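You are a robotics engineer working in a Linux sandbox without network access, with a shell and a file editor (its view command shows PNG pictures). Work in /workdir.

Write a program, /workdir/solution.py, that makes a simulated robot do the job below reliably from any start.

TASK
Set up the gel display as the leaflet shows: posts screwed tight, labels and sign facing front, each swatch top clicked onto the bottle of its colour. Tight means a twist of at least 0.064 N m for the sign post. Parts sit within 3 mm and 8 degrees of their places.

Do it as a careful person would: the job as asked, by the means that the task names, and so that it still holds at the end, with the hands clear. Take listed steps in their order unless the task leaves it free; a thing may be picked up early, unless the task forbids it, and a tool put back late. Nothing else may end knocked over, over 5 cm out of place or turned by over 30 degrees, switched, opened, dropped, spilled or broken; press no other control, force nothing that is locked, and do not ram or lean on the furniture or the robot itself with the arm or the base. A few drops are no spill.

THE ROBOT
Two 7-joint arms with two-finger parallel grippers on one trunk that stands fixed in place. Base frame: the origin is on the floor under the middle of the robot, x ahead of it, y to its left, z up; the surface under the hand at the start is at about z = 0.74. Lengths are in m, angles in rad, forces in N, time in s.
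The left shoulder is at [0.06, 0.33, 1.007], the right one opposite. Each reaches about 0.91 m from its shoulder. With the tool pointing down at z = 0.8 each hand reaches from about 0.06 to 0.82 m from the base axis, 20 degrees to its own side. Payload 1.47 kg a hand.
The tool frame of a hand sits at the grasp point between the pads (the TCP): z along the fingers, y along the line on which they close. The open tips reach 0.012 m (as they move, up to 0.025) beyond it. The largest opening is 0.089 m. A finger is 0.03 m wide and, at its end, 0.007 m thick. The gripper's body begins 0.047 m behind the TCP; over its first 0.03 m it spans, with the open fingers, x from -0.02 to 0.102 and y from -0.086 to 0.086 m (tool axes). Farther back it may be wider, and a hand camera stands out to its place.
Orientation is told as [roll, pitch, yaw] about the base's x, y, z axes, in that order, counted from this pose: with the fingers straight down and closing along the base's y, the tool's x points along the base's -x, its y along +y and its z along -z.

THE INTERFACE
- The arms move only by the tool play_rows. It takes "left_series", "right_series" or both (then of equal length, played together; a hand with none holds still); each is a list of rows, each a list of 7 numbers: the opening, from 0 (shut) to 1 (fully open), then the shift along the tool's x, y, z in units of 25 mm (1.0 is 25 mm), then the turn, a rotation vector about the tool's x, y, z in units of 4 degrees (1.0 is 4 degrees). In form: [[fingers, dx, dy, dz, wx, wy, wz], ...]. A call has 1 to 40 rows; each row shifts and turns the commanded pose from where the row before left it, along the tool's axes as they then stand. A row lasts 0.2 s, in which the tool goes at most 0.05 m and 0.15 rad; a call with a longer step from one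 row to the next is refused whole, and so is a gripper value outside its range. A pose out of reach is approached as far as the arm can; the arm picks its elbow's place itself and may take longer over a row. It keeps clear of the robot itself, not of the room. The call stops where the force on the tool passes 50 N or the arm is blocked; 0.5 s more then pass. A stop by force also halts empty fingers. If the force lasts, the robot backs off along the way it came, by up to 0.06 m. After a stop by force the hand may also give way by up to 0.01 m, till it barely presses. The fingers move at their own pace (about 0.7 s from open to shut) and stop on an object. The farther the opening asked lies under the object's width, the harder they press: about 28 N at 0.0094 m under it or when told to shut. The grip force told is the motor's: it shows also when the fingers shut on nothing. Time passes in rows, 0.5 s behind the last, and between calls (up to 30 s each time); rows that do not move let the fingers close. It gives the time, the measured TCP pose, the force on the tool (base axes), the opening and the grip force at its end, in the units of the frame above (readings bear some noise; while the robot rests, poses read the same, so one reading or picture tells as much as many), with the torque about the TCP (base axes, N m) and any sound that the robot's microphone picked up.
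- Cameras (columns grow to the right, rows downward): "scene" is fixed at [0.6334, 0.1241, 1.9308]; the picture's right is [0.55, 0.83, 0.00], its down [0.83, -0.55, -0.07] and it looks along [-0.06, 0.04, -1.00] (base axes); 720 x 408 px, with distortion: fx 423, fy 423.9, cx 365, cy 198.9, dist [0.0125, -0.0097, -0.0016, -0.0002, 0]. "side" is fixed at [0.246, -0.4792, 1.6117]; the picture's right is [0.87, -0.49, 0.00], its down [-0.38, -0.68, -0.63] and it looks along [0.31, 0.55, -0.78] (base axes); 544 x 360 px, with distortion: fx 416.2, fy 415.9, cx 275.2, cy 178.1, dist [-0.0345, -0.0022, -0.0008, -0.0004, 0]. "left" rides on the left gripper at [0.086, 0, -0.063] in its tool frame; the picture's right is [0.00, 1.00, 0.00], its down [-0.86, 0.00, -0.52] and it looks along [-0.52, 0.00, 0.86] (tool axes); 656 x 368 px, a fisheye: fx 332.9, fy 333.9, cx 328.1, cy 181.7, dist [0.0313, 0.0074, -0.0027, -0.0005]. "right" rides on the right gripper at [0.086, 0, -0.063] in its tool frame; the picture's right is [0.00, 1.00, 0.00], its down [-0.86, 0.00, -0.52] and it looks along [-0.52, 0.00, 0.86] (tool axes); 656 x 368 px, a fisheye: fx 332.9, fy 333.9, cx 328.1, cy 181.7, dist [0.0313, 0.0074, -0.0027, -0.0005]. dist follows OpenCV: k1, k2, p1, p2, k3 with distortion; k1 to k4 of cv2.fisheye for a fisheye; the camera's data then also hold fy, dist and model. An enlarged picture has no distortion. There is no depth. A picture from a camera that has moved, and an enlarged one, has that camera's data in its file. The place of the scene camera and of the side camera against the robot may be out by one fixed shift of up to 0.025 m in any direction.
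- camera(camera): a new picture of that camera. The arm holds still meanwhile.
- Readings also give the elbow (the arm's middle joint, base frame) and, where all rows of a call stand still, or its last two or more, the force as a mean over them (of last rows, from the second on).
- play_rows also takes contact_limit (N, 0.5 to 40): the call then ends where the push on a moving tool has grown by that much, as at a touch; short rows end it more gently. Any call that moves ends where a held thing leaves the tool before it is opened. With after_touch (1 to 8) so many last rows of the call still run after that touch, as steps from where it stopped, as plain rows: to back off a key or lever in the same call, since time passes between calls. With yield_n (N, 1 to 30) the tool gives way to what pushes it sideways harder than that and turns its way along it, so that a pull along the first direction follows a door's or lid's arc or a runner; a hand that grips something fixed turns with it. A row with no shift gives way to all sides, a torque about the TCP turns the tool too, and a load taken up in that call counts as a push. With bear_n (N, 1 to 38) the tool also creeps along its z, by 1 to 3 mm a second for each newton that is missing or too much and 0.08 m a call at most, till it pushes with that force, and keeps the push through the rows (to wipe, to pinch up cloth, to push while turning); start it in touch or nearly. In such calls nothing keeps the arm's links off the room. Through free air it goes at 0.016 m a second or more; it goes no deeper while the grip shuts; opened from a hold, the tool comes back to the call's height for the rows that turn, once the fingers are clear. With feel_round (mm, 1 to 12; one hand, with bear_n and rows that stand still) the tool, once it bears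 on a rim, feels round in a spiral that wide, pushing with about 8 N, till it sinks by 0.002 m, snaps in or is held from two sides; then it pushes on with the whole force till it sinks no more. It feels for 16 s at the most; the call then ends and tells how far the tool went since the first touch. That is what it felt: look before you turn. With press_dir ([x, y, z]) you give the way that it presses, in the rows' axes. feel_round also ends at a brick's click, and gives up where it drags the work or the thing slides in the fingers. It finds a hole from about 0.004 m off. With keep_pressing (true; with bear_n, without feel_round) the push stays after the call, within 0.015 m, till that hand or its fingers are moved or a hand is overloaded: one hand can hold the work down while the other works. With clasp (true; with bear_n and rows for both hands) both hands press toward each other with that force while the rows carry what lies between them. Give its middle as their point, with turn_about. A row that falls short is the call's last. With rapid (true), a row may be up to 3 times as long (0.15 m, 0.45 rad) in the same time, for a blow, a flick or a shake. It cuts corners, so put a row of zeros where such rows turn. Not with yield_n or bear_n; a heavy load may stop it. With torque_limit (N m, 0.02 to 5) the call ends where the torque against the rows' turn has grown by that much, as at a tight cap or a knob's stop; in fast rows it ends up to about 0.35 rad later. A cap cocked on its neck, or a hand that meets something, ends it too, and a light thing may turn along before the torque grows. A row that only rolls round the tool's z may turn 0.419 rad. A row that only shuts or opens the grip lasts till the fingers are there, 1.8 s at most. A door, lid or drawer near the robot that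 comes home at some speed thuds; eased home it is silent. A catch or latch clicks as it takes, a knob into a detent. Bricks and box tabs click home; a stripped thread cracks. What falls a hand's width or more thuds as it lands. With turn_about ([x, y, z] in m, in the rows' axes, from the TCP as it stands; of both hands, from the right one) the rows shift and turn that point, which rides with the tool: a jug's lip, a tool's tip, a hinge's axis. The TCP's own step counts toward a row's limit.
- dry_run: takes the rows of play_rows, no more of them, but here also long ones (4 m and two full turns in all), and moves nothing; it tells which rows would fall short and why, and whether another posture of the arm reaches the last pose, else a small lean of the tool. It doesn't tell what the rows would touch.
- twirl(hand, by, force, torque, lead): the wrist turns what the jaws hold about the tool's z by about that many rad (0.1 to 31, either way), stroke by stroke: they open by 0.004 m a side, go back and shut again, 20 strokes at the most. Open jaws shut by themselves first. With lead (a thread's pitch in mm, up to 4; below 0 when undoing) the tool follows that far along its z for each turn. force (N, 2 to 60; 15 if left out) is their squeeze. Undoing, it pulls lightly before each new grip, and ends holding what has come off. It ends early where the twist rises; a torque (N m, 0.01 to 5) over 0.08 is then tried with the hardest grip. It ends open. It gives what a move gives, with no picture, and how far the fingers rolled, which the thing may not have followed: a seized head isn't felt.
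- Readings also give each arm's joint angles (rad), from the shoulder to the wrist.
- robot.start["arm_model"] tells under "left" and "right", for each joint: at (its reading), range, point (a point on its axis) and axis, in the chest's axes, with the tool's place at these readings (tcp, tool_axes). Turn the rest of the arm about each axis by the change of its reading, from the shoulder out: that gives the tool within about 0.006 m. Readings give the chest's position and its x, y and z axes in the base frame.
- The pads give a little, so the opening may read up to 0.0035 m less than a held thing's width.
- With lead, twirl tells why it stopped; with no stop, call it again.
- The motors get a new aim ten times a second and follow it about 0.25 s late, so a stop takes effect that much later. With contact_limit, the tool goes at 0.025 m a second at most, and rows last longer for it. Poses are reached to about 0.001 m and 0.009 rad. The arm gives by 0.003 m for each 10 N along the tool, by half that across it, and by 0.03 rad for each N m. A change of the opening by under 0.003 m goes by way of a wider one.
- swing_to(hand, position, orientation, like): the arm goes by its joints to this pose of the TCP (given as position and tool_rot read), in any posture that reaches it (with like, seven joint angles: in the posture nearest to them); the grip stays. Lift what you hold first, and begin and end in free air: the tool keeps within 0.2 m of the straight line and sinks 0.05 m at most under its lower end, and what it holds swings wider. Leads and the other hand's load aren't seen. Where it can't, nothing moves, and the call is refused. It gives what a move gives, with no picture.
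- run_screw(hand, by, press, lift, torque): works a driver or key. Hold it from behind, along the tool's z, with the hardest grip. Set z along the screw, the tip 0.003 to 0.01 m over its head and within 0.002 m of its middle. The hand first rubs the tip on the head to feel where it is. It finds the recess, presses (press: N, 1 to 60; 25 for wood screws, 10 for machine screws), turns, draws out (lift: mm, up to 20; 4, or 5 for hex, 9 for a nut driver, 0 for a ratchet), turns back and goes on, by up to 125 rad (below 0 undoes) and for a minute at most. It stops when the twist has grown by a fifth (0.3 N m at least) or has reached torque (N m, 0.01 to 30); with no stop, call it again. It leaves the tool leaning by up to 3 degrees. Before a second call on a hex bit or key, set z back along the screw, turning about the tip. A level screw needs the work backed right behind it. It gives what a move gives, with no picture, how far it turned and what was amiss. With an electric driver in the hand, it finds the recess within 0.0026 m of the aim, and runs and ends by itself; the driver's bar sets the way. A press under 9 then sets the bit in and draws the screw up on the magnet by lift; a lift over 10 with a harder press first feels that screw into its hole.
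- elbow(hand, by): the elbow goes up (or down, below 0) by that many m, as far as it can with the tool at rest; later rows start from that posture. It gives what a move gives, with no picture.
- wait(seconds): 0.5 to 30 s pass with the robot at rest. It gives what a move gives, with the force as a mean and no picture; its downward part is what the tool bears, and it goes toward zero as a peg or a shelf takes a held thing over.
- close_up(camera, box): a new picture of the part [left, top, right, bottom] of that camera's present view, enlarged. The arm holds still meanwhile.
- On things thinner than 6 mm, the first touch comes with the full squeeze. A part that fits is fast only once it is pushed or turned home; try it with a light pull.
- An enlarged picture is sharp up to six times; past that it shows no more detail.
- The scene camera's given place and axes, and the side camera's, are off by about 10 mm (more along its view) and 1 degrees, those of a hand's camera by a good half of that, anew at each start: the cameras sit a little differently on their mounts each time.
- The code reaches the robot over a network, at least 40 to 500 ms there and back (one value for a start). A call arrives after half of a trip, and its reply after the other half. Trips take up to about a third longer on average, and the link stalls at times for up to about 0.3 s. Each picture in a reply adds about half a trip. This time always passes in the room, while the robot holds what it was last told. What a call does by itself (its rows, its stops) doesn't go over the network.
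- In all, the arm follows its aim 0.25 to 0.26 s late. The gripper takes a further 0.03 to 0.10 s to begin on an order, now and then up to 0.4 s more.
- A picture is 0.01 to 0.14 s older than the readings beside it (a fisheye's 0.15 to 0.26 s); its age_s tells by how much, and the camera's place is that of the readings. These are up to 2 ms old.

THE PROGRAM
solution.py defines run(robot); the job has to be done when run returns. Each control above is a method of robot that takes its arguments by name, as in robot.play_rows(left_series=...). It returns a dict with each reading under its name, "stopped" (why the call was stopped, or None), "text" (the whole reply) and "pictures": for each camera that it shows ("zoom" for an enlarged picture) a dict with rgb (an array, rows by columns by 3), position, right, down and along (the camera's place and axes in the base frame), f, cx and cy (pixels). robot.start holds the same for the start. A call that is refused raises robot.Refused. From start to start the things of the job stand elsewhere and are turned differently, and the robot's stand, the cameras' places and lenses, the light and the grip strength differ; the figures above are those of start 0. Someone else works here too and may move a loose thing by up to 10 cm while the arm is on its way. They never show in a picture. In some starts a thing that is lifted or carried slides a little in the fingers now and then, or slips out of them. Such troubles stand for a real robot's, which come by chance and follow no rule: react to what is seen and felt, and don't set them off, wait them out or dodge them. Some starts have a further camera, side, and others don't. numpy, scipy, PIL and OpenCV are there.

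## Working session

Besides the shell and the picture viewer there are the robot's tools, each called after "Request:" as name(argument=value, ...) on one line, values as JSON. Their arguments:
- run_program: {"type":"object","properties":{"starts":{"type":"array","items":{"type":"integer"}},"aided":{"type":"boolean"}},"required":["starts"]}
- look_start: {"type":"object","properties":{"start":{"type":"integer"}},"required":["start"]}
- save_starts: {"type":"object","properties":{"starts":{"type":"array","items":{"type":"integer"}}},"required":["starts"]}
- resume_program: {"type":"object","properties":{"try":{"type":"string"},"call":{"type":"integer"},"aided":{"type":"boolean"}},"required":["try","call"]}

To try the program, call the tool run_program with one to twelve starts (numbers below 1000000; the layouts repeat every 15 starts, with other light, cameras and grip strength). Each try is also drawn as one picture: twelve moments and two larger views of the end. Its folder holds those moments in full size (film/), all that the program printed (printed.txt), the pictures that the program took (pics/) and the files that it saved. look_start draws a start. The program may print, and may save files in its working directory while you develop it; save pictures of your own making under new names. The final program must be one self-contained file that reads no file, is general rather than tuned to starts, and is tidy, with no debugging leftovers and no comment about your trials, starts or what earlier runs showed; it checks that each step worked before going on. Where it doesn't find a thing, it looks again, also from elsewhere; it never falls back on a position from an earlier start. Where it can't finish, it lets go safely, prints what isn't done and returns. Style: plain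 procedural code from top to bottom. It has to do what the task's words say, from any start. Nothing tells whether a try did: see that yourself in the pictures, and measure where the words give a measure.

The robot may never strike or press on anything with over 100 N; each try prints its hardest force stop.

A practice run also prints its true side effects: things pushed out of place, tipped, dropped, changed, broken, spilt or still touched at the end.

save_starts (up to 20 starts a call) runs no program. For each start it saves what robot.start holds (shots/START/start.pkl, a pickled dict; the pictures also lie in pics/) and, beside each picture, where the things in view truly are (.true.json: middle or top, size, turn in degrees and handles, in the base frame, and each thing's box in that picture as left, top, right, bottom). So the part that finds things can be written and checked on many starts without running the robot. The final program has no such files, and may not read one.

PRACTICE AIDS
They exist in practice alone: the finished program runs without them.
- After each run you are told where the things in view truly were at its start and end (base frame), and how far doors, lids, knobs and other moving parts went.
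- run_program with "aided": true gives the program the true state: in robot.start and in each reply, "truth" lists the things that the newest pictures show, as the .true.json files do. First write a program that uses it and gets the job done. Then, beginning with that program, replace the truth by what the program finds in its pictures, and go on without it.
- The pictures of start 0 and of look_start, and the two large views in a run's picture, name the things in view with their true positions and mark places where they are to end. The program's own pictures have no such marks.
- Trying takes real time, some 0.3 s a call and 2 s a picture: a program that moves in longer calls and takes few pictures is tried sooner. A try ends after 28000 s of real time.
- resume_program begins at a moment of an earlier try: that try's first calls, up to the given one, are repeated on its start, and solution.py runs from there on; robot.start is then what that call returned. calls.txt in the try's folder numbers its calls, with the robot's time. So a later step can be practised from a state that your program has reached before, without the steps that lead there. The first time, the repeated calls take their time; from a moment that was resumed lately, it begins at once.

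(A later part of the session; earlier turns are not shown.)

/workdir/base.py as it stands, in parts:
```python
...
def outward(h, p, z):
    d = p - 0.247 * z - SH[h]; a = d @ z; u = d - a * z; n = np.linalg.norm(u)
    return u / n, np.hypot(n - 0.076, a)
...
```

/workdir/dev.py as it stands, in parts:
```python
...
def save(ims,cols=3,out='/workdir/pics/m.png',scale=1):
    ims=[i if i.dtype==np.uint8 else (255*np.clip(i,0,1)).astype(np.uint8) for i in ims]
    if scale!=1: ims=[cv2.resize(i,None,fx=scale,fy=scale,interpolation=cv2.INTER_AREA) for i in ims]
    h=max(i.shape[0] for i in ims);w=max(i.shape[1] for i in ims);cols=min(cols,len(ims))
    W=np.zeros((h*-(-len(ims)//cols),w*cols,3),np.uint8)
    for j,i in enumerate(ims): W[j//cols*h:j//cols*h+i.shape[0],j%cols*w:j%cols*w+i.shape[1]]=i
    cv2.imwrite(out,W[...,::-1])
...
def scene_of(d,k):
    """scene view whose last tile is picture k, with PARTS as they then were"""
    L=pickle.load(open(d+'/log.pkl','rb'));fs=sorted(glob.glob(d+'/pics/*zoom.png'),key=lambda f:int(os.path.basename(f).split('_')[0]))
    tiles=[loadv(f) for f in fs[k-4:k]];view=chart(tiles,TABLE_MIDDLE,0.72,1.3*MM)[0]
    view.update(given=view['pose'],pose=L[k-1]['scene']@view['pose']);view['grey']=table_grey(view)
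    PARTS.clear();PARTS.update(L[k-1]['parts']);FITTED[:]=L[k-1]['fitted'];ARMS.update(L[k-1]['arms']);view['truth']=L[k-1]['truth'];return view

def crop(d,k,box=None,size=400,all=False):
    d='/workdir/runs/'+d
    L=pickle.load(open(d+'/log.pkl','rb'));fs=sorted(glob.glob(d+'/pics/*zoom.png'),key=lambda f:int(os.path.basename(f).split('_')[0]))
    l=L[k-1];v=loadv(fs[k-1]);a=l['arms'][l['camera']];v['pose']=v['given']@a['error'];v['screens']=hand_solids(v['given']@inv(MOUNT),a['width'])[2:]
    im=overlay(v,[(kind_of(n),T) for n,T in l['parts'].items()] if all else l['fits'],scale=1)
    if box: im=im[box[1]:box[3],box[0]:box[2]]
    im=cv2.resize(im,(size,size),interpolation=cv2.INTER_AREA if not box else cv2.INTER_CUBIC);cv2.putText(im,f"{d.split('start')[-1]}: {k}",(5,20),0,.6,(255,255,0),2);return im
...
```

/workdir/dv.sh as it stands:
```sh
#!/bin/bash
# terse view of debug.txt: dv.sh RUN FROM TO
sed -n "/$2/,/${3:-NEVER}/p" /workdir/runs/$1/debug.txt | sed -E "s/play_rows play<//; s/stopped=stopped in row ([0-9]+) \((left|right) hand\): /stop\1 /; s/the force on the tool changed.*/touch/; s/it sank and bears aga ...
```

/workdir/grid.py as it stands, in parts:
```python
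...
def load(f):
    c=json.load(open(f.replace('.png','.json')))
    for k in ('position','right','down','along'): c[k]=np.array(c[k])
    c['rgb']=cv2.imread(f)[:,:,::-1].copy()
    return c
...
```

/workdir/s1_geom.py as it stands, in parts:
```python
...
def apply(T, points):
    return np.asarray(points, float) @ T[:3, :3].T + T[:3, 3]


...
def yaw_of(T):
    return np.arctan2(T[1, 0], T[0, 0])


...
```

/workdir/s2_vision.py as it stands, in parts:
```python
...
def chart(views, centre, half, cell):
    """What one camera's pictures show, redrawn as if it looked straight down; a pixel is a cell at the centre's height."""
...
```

```bash
cd /workdir
F="inspected|close_on [lr]|refine close_on|  load pic| load pic|see_at_place|ADJUST|width|done|lower|press"
./dv.sh 026_start105 'INSTALL red top' 'INSTALL orange' | grep -E "$F" | cut -c1-120|head -19; echo; ./dv.sh 026_start107 'INSTALL red top' 'INSTALL orange' | grep -E "inspected|refine close_on| load pic|see_at_place|ADJUST|done" | cut -c1-120; echo;  ./dv.sh 026_start104 'INSTALL orange top' 'INSTALL yellow' | grep -E "inspected|refine close_on| load pic|see_at_place|ADJUST|done" | cut -c1-120
python3 - <<'E'
import pickle
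for d,n in (('026_start105','red'),('026_start107','red'),('026_start104','orange')):
    L=pickle.load(open(f'/workdir/runs/{d}/log.pkl','rb'));last=None
    for k,l in enumerate(L):
        t=l['truth'].get(n+' swatch top')
        if t and (t['yaw'],t['centre'][2])!=last: last=(t['yaw'],t['centre'][2]);print(d,k+1,l['chain'][1:3],t['centre'],t['yaw'],t['tilt'])
E
```

```text
 297 1001.6 inspected red top (551.9 -121.7 740.0 y-107.2 l0.0) true (552 -122 740 y-108 l0)
 297 1001.6 close_on right red top cost 0 roll 0.70
 300 1009.9 refine close_on top pic80 share 0.94 d [ 0.2 -0.2 0. ] 2.4
 302 1014.7 width 0.024 err [ 0.2 -0.3 0.7] lag [-0.6 0.3 -0.2] [-0.4 0.5 -0.9]
 306 1026.7 load pic81 share 0.90 d [-0.3 0.4 -0.9] 1.3 off 1.5 23.1 1.3 true-fit [ 0.5 -1.1 -0.5]
 308 1031.8 lower<seat cl3.0 z 0.8846 F [0.5, 0.3, 1.5] w 0.0235 stop14 touch
 309 1033.7 press<seat {'bear_n': 10} z 0.8845 F [-2.9, -2.4, 10.6] w 0.0235
 310 1035.6 press<seat {'bear_n': 1} z 0.8846 F [-0.8, 0.1, 0.8] w 0.0235
 313 1039.3 refine see_at_place top pic82 share 0.91 d [1.1 0.3 0. ] 16.0
 313 1039.3 ADJUST red top
 313 1039.3 close_on right red top cost 0 roll 1.08
 316 1045.1 refine close_on top pic83 share 0.86 d [-0.1 -0. 0. ] 1.4
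 318 1050.1 width 0.0238 err [ 0.8 0.6 -0.8] lag [-0.2 0.6 -0.2] [0.3 0. 0.7]
 320 1053.5 press<adjust {'bear_n': 12} z 0.8836 F [-3.6, -1.7, 12.4] w 0.0238
 321 1055.3 press<adjust {'bear_n': 1} z 0.8836 F [0.5, -0.5, 1.3] w 0.0238
 324 1059.0 refine see_at_place top pic84 share 0.87 d [0.6 0.4 0. ] 7.8
 324 1059.0 ADJUST red top
 324 1059.0 close_on right red top cost 0 roll -0.90
 327 1067.3 refine close_on top pic85 share 0.91 d [0.3 0. 0. ] 2.2

 271 924.0 inspected red top (528.5 -291.7 740.0 y-168.4 l0.0) true (528 -292 740 y-168 l0)
 274 934.4 refine close_on top pic74 share 0.90 d [-0.7 -0.2 0. ] 0.6
 282 954.4 load pic75 share 0.88 d [-0. 0.5 -0.3] 0.5 off 1.2 25.2 0.6 true-fit [-0.9 -0.9 0.6]
 289 967.2 refine see_at_place top pic76 share 0.84 d [0.4 0.1 0. ] 13.7
 289 967.2 ADJUST red top
 292 971.6 refine close_on top pic77 share 0.82 d [-0.4 0.1 0. ] 2.4
 300 985.9 refine see_at_place top pic78 share 0.84 d [-0.6 -0.7 0. ] 8.3
 300 985.9 ADJUST red top
 303 990.9 refine close_on top pic79 share 0.84 d [ 0.3 -0.4 0. ] 3.9
 311 1004.9 refine see_at_place top pic80 share 0.84 d [-0.8 -1.5 0. ] 3.4
 311 1004.9 done red top (381.4 68.2 858.0 y-17.3 l0.0) true (381 68 858 y-19 l0)

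 413 1432.6 inspected orange top (676.8 -274.3 740.0 y-83.5 l0.0) true (676 -274 740 y-82 l0)
 416 1440.0 refine close_on top pic116 share 0.88 d [0.1 0.2 0. ] 0.2
 423 1459.8 load pic117 share 0.84 d [ 0.2 -0.4 9.3] 0.9 off 1.4 11.6 0.8 true-fit [-1.3 0.2 -0.4]
 430 1472.6 refine see_at_place top pic118 share 0.91 d [-0.3 0.1 0. ] 12.6
 430 1472.6 ADJUST orange top
 433 1480.8 refine close_on top pic119 share 0.88 d [ 0. -0.1 0. ] 2.7
 441 1496.6 refine see_at_place top pic120 share 0.85 d [-0.5 -0.3 0. ] 5.3
 441 1496.6 done orange top (502.5 22.9 857.6 y-164.1 l0.0) true (502 23 858 y-163 l0)
026_start105 1 ['overview', 'get_bearings'] [0.552, -0.122, 0.758] -108.0 0
026_start105 81 ['look', 'fit_load'] [0.545, 0.055, 0.9] 173.0 0
026_start105 82 ['look', 'install'] [0.547, 0.056, 0.876] 173.0 0
026_start105 84 ['look', 'install'] [0.546, 0.056, 0.876] -180.0 0
026_start105 86 ['look', 'install'] [0.546, 0.056, 0.876] 180.0 0
026_start107 1 ['overview', 'get_bearings'] [0.528, -0.292, 0.758] -168.0 0
026_start107 75 ['look', 'fit_load'] [0.381, 0.069, 0.901] -27.0 0
026_start107 76 ['look', 'install'] [0.382, 0.069, 0.876] -27.0 0
026_start107 78 ['look', 'install'] [0.381, 0.068, 0.876] -19.0 0
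026_start104 1 ['overview', 'get_bearings'] [0.676, -0.274, 0.758] -82.0 0
026_start104 117 ['look', 'fit_load'] [0.501, 0.025, 0.888] -158.0 2
026_start104 118 ['look', 'install'] [0.503, 0.024, 0.876] -159.0 0
026_start104 120 ['look', 'install'] [0.502, 0.023, 0.876] -163.0 0
```

```bash
cd /workdir && ./dv.sh 026_start101 'INSTALL sign' 'SETBACK' | head -8 | cut -c1-130; for s in 102 106 107; do ./dv.sh 026_start$s 'done sign' 'SETBACK' | grep -E "post|AUDIT" | head -7| cut -c1-120; echo; done; ./dv.sh 026_start104 'INSTALL purple top' 'done purple' | grep -E "inspected|close_on [lr]|width|SETB|set_down \(" | head -24 | cut -c1-130; ./dv.sh 026_start106 'INSTALL second post' 'done second' | grep -vE "see_at_place|audit|AUDIT|survey" | head -22 | cut -c1-150
```

```text
 597 1858.8 INSTALL sign
 599 1867.7 refine inspect sign pic144 share 0.85 d [-1.3 -1.9 0. ] 0.0
 599 1867.7 refine inspect sign pic144 share 0.84 d [-0. -0. 0.] 0.0
 599 1867.7 inspected sign (816.2 -204.4 740.0 y-95.2 l0.0) true (805 -195 750 y-95 l0)
 599 1867.7 close_on right sign cost 22 roll 1.86
 603 1881.2 refine close_on sign pic145 share 0.25 d [-1.5 4. 0. ] 0.0
 603 1881.2 SETBACK the sign has moved close_on<take_hold<pick_up<fetch<work<carry_on<traced<attempt
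 622 1926.7 INSTALL sign
 570 1622.0 refine see_at_place post pic144 share 0.98 d [-0. -0.7 2. ] 0.0
 570 1622.0 refine see_at_place post pic144 share 1.00 d [-0.2 -1. 5.2] 0.0
 570 1622.0 AUDIT there 20 fitted 19

 749 2176.7 refine see_at_place post pic205 share 0.99 d [-0.5 0.9 4.8] 0.0
 749 2176.7 AUDIT there 20 fitted 19

 588 1713.7 refine see_at_place post pic146 share 0.98 d [ 0.1 -1. 4.1] 0.0
 588 1713.7 AUDIT there 20 fitted 19

 627 2027.6 inspected purple top (770.6 -26.8 740.0 y-110.2 l0.0) 
 627 2027.6 close_on right purple top cost 30 roll 0.66
 632 2043.8 width 0.0137 err [ 4.7 2.9 13.4] lag [-1.2 1.4 0.2] [ 8.1 -1.9 -8.3]
 634 2047.7 SETBACK the purple top is not rightly in the right hand check_hold<pick_up<fetch<work<carry_on<traced<attempt<attempt
 638 2054.7 set_down (430.0 -290.0 740.0 y0.0 l0.0)
 640 2066.3 SETBACK the purple top is not rightly in the right hand check_hold<measure_load<set_down<free_hand<carry_on<traced<att
 640 2066.3 SETBACK the purple top is not rightly in the right hand check_hold<set_down<free_hand<carry_on<traced<attempt<attempt
 644 2073.0 set_down (430.0 -290.0 740.0 y0.0 l0.0)
 646 2076.5 SETBACK the purple top is not rightly in the right hand check_hold<measure_load<set_down<free_hand<carry_on<traced<att
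 646 2076.5 SETBACK the purple top is not rightly in the right hand check_hold<set_down<free_hand<carry_on<traced<attempt<attempt
 650 2083.4 set_down (430.0 -290.0 740.0 y0.0 l0.0)
 652 2086.9 SETBACK the purple top is not rightly in the right hand check_hold<measure_load<set_down<free_hand<carry_on<traced<att
 652 2086.9 SETBACK the purple top is not rightly in the right hand check_hold<set_down<free_hand<carry_on<traced<attempt<attempt
 680 2164.8 inspected purple top (546.4 -357.8 756.6 y-53.1 l117.2) 
 680 2164.8 close_on right purple top cost 10 roll -0.56
 685 2178.4 width 0.0239 err [ 0.7 1.1 -1.4] lag [-1. -0.1 -1.4] [ 0.6 -0.4 -0.6]
 687 2182.4 set_down (428.7 -292.7 751.2 y-32.2 l27.2)
 699 2218.6 inspected purple top (422.5 -296.9 740.0 y-31.6 l0.0) 
 699 2218.6 close_on right purple top cost 0 roll 1.69
 704 2235.8 width 0.0239 err [ 0.1 -1.6 -0.8] lag [-1.6 0.9 -1.3] [ 0.1 1. -0.3]
 716 2267.7 close_on right purple top cost 0 roll -0.12
 721 2280.8 width 0.0243 err [-0.2 0.7 0.7] lag [-0.6 0.6 0.2] [-0.6 0. -0.3]
 166 622.6 INSTALL second post
 168 628.5 refine inspect post pic52 share 0.43 d [1.7 2.3 0. ] 0.7
 168 628.5 refine inspect post pic52 share 0.47 d [2. 1. 0.] 0.7
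 168 628.5 refine inspect post pic52 share 0.37 d [-0.1 -0.8 0. ] 0.0
 170 633.9 refine inspect post pic53 share 0.09 d [3.9 4.8 0. ] 1.0
 170 633.9 refine inspect post pic53 share 0.07 d [-0.4 2.4 0. ] 1.0
 170 633.9 refine inspect post pic53 share 0.08 d [8.5 2.3 0. ] 1.0
 172 639.5 refine inspect post pic54 share 0.11 d [1.3 0.5 0. ] 0.0
 172 639.5 refine inspect post pic54 share 0.08 d [ 1.3 -2. 0. ] 0.0
 172 639.5 refine inspect post pic54 share 0.11 d [-0. 0.3 0. ] 0.0
 173 641.8 elbow travel<look_at<inspect {'by': 0.3} z 0.928 F [1.0, 0.2, -0.3] w 0.0299 [ 0.2 -0.8 0.2 2.8 0.1 1.1 1.2]
 175 646.0 refine inspect post pic55 share 0.44 d [ 0.1 -1.5 0. ] 0.1
 175 646.0 refine inspect post pic55 share 0.44 d [ 4.6 -5.7 0. ] 0.1
 175 646.0 refine inspect post pic55 share 0.46 d [-4.4 -1.7 0. ] 0.1
 175 646.0 SETBACK the second post is not where it was seen inspect<fetch<work<carry_on<traced<attempt<attempt
 192 679.5 found missing ['second post'] (484.0 25.0 740.0 y-161.9 l0.0)
 197 709.8 found missing [] (484.0 25.0 740.0 y-161.9 l0.0)
 197 709.8 INSTALL second post
 199 716.1 refine inspect post pic64 share 0.17 d [ 0.1 -2.5 0. ] 0.0
 199 716.1 refine inspect post pic64 share 0.15 d [-0.1 -1.5 0. ] 0.0
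 199 716.1 refine inspect post pic64 share 0.18 d [0.1 0.7 0. ] 0.0
 201 720.9 refine inspect post pic65 share 0.37 d [ 1.1 -0. 0. ] 0.1
```

```bash
cd /workdir && ./dv.sh 026_start104 ' 627 2027.6 close' ' 634 ' | cut -c1-170; ./dv.sh 026_start106 'INSTALL first post' 'INSTALL second' | grep -B4 -A1 "did not get" | cut -c1-200; ./dv.sh 026_start106 ' 201  720' 'done second' | grep -E "found|SETB|inspected" | cut -c1-140; python3 - <<'E'
from dev import *
for d,ks in (('026_start101',(20,143)),('026_start106',(20,52,64))):
    L=pickle.load(open(f'runs/{d}/log.pkl','rb'))
    for k in ks:
        P=L[k-1]['parts'];print(d,k,{n:(P[n][:3,3].round(3).tolist(),round(np.degrees(yaw_of(P[n])))) for n in ('holder','sign','second post') if n in P})
L=pickle.load(open('runs/026_start104/log.pkl','rb'))
for l in L:
    if 629<=l['n']<=631: a=l['arms']['right'];print(l['n'],a['joints'],outward('right',a['pose'][:3,3],a['pose'][:3,2])[1],a['pose'][:3,2:].T)
E
grep -n "^63[01] \|^ *63[01]" runs/026_start104/calls.txt | cut -c1-300
```

```text
 83 303.8 close_on right first post cost 20 roll -0.09
 86 311.5 refine close_on post pic29 share 0.79 d [-0.8 -0.1 0. ] 0.0
 87 315.2 close_on<take_hold cl5 z 0.8863 F [0.5, 0.7, -0.2] w 0.0296
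 88 316.6 width 0.014 err [-0.1 -0.2 -0.5] lag [-0.8 -0.6 0.9] [-1.4 -0.5 1. ]
 91 325.1 SETBACK the right hand did not get to its place travel<seat<fetch<work<carry_on<traced<attempt<attempt
 95 330.8 raise_load<free_hand cl6 z 0.9428 F [-0.4, 0.5, 5.0] w 0.0136
 205 733.6 SETBACK the second post is not where it was seen inspect<fetch<work<carry_on<traced<attempt<attempt
 223 764.8 found missing ['second post'] (484.0 24.8 740.0 y-161.9 l0.0)
 227 794.7 found missing [] (484.0 24.8 740.0 y-161.9 l0.0)
 229 803.3 inspected second post (370.5 -261.1 740.0 y0.0 l0.0) true (370 -259 740 y-26 l0)
026_start101 20 {'holder': ([0.76, -0.193, 0.74], 85), 'sign': ([0.794, -0.182, 0.74], -95), 'second post': ([0.755, -0.145, 0.75], 0)}
026_start101 143 {'holder': ([0.76, -0.193, 0.74], 85), 'sign': ([0.794, -0.181, 0.74], -95), 'second post': ([0.432, 0.151, 0.762], 63)}
026_start106 20 {'holder': ([0.835, -0.139, 0.74], 98), 'sign': ([0.868, -0.134, 0.75], -82), 'second post': ([0.808, -0.097, 0.75], 0)}
026_start106 52 {'holder': ([0.835, -0.139, 0.74], 98), 'sign': ([0.868, -0.134, 0.75], -82), 'second post': ([0.376, -0.262, 0.747], -104)}
026_start106 64 {'holder': ([0.835, -0.139, 0.74], 98), 'sign': ([0.868, -0.134, 0.75], -82), 'second post': ([0.267, -0.361, 0.74], 0)}
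630 [0.916, 1.018, -0.634, 1.354, 0.394, 0.48, 0.436] 0.5739137419224521 [[ 0.5   -0.044 -0.865]
 [ 0.744 -0.025  0.807]]
630:630 2038.3 s close_up
631:631 2041.9 s play_rows
```

```bash
cd /workdir && grep -E "^ (62[89]|63[0-9]|64[0-3]|65[3-9]) " runs/026_start104/debug.txt | cut -c1-230 | sed -E 's/ +/ /g'; grep -E "^ +(89|9[0-9]|10[0-3]) " runs/026_start106/debug.txt | cut -c1-250| sed -E 's/ +/ /g'; python3 - <<'E'
from dev import *
L=pickle.load(open('runs/026_start106/log.pkl','rb'))
print([(k+1,l['n']) for k,l in enumerate(L) if l['camera']=='scene'][3::4])
for k in (29,30,34,35): print(k,[ (t['centre'],t['tilt']) for n,t in L[k-1]['truth'].items() if 'post' in n], L[k-1]['arms']['right']['joints'])
v=scene_of('runs/026_start106',59)
flat,known=chart([v],np.array([.45,-.2,.75]),.25,.001)
ims=[flat['rgb'],crop('026_start106',52,size=501),crop('026_start106',64,size=501)]
save(ims,3,scale=.8)
E
```

```text
 630 2037.9 refine close_on top pic166 share 0.89 d [-0.2 -0.2 0. ] 1.3
 631 2041.9 play_rows play<close_on<take_hold {'contact_limit': 5} z 0.7832 F [0.1, 0.6, 0.6] w 0.0396
 632 2043.8 width 0.0137 err [ 4.7 2.9 13.4] lag [-1.2 1.4 0.2] [ 8.1 -1.9 -8.3]
 634 2047.7 SETBACK the purple top is not rightly in the right hand check_hold<pick_up<fetch<install<work<carry_on<traced<attempt<attempt
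 638 2054.7 play_rows play<raise_load<free_hand {'contact_limit': 6} z 0.8114 F [0.4, 0.3, -0.1] w 0.0137
 638 2054.7 set_down (430.0 -290.0 740.0 y0.0 l0.0)
 640 2066.3 SETBACK the purple top is not rightly in the right hand check_hold<measure_load<set_down<free_hand<carry_on<traced<attempt<attempt
 640 2066.3 SETBACK the purple top is not rightly in the right hand check_hold<set_down<free_hand<carry_on<traced<attempt<attempt
 656 2093.1 play_rows play<raise_load<free_hand {'contact_limit': 6} z 0.8758 F [0.4, -0.3, -0.4] w 0.0001 stopped=stopped in row 6 (right hand): the held thing left the tool; the commanded pose is now the
 657 2095.2 play_rows play<press<free_hand {'bear_n': 2} z 0.8699 F [0.8, -0.3, 1.0] w 0.0001
 91 325.1 SETBACK the right hand did not get to its place travel<seat<fetch<install<work<carry_on<traced<attempt<attempt
 95 330.8 play_rows play<raise_load<free_hand {'contact_limit': 6} z 0.9428 F [-0.4, 0.5, 5.0] w 0.0136
 95 330.8 set_down (370.0 -260.0 740.0 y60.0 l0.0)
 97 337.1 load pic30 share 0.94 d [-15.3 1.7 27.4] 2.5 true-fit [ 0.5 -0.3 1.7]
 99 344.5 play_rows play<lower<set_down {'contact_limit': 2.0} z 0.909 F [0.5, -0.7, 0.5] w 0.0136 stopped=stopped in row 25 (right hand): the force on the tool changed by as much as was asked; the
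[(4, 10), (24, 72), (34, 107), (59, 185), (71, 214), (120, 406), (145, 504), (209, 759), (215, 774), (221, 789), (227, 804), (233, 819), (239, 834)]
29 [([0.806, -0.097, 0.829], 0), ([0.819, -0.186, 0.829], 0)] [0.248, 0.799, -0.122, 1.077, 0.154, 0.925, -0.161]
30 [([0.806, -0.097, 0.829], 0), ([0.37, -0.261, 0.864], 2)] [0.386, -0.648, -0.342, 2.683, 0.148, 0.962, -1.29]
34 [([0.806, -0.097, 0.829], 0), ([0.37, -0.259, 0.819], 0)] [-0.595, -0.696, -0.257, 2.473, -0.166, 1.351, 0.178]
35 [([0.806, -0.097, 0.829], 0), ([0.37, -0.259, 0.819], 0)] [-0.595, -0.696, -0.257, 2.473, -0.166, 1.351, 0.178]
```

View /workdir/pics/m.png

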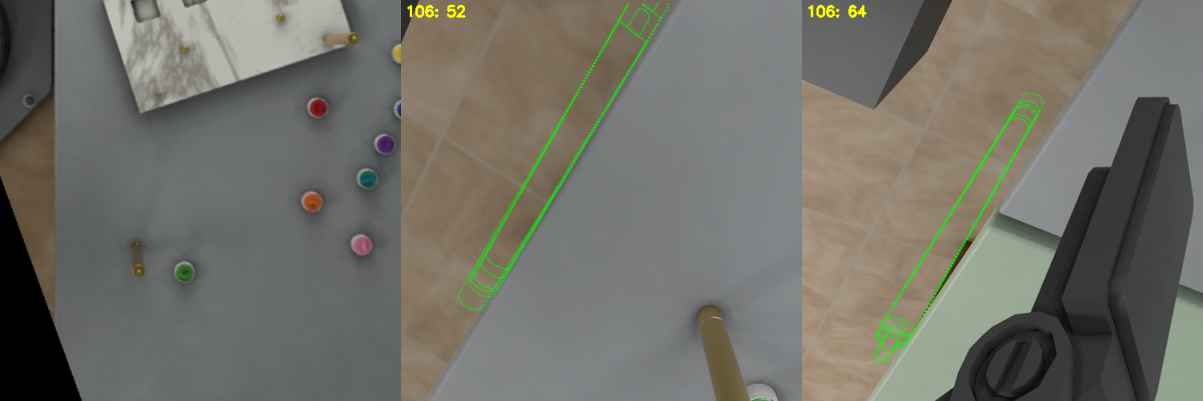

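```bash
cd /workdir && python3 - <<'E'
import pickle,numpy as np,glob
m=pickle.load(open('shots/0/start.pkl','rb'))['arm_model']['right'];print(m.keys() if isinstance(m,dict) else type(m))
J=m['joints'] if 'joints' in m else m
print([j['range'] for j in J])
for j in J: print(np.round(j['point'],3),np.round(j['axis'],2),j['at'])
A=[]
for d in glob.glob('runs/02[2456]_start*'):
    for l in pickle.load(open(d+'/log.pkl','rb')):
        if 'close_on' in l['chain']: A.append(list(l['arms'][l['camera']]['joints']))
A=np.array(A);print(len(A),np.percentile(A,[0,1,50,99,100],axis=0).round(2))
E
grep -hE "width .* err" runs/02[2456]_start*/debug.txt | sed -E 's/.*err \[([^]]*)\].*/\1/' | awk '{n=sqrt($1*$1+$2*$2+$3*$3); h[int(n)]++} END{for(k in h) printf "%s:%s ",k,h[k]; print ""}'
```

```text
dict_keys(['at', 'range', 'point', 'axis', 'slides', 'tcp', 'tool_axes'])
0:256 1:210 2:39 3:1 14:1 Traceback (most recent call last):
  File "<stdin>", line 4, in <module>
TypeError: string indices must be integers, not 'str'
```

```bash
cd /workdir && python3 - <<'E'
import pickle,numpy as np,glob
np.set_printoptions(precision=3,suppress=True,linewidth=170)
m=pickle.load(open('shots/0/start.pkl','rb'))['arm_model']['right']
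print(np.array(m['range']).T)
from scipy.spatial.transform import Rotation as R
def fk(q):
    P=[np.array(p,float) for p in m['point']]+[np.array(m['tcp'],float)];A=[np.array(a,float) for a in m['axis']]
    for i in range(7):
        r=R.from_rotvec(A[i]*(q[i]-m['at'][i]))
        for j in range(i+1,8): P[j]=P[i]+r.apply(P[j]-P[i])
        for j in range(i+1,7): A[j]=r.apply(A[j])
    return np.array(P)+[0,0,1.007]
print(fk([0.916, 1.018, -0.634, 1.354, 0.394, 0.48, 0.436]))
A=[]
for d in glob.glob('runs/02[2456]_start*'):
    for l in pickle.load(open(d+'/log.pkl','rb')):
        if 'close_on' in l['chain']: A.append(list(l['arms'][l['camera']]['joints']))
A=np.array(A);print(len(A),np.percentile(A,[0,1,50,99,100],axis=0).round(2))
L=pickle.load(open('runs/026_start104/log.pkl','rb'))
l=[l for l in L if l['n']==630][0];print({n:l['parts'][n][:3,3] for n in ('first post','second post','red top','orange top')})
E
grep -E "^6(29|3[0-3]) " runs/026_start104/calls.txt
```

```text
[[-3.054 -2.025 -3.054 -0.052 -3.054 -1.658 -3.054]
 [ 3.054  2.059  3.054  3.159  3.054  3.107  3.054]]
[[ 0.06  -0.33   1.007]
 [ 0.06  -0.33   1.007]
 [ 0.212 -0.132  1.161]
 [ 0.25  -0.134  1.125]
 [ 0.559 -0.041  0.985]
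 [ 0.559 -0.041  0.985]
 [ 0.669 -0.019  0.936]
 [ 0.744 -0.025  0.807]]
518 [[-2.9  -1.23 -2.55  0.82 -2.59  0.16 -2.59]
 [-2.5  -0.92 -1.95  0.89 -0.77  0.3  -2.27]
 [ 0.37  0.62 -0.23  1.63  0.13  0.96 -0.07]
 [ 2.18  1.07  2.43  2.69  0.93  1.42  2.08]
 [ 2.96  1.23  2.58  2.82  1.14  1.57  2.52]]
{'first post': array([ 0.588, -0.006,  0.761]), 'second post': array([ 0.372, -0.045,  0.762]), 'red top': array([0.563, 0.034, 0.858]), 'orange top': array([0.503, 0.022, 0.858])}
629 2037.9 s play_rows
630 2038.3 s close_up
631 2041.9 s play_rows
632 2043.8 s play_rows
633 2046.3 s play_rows
```

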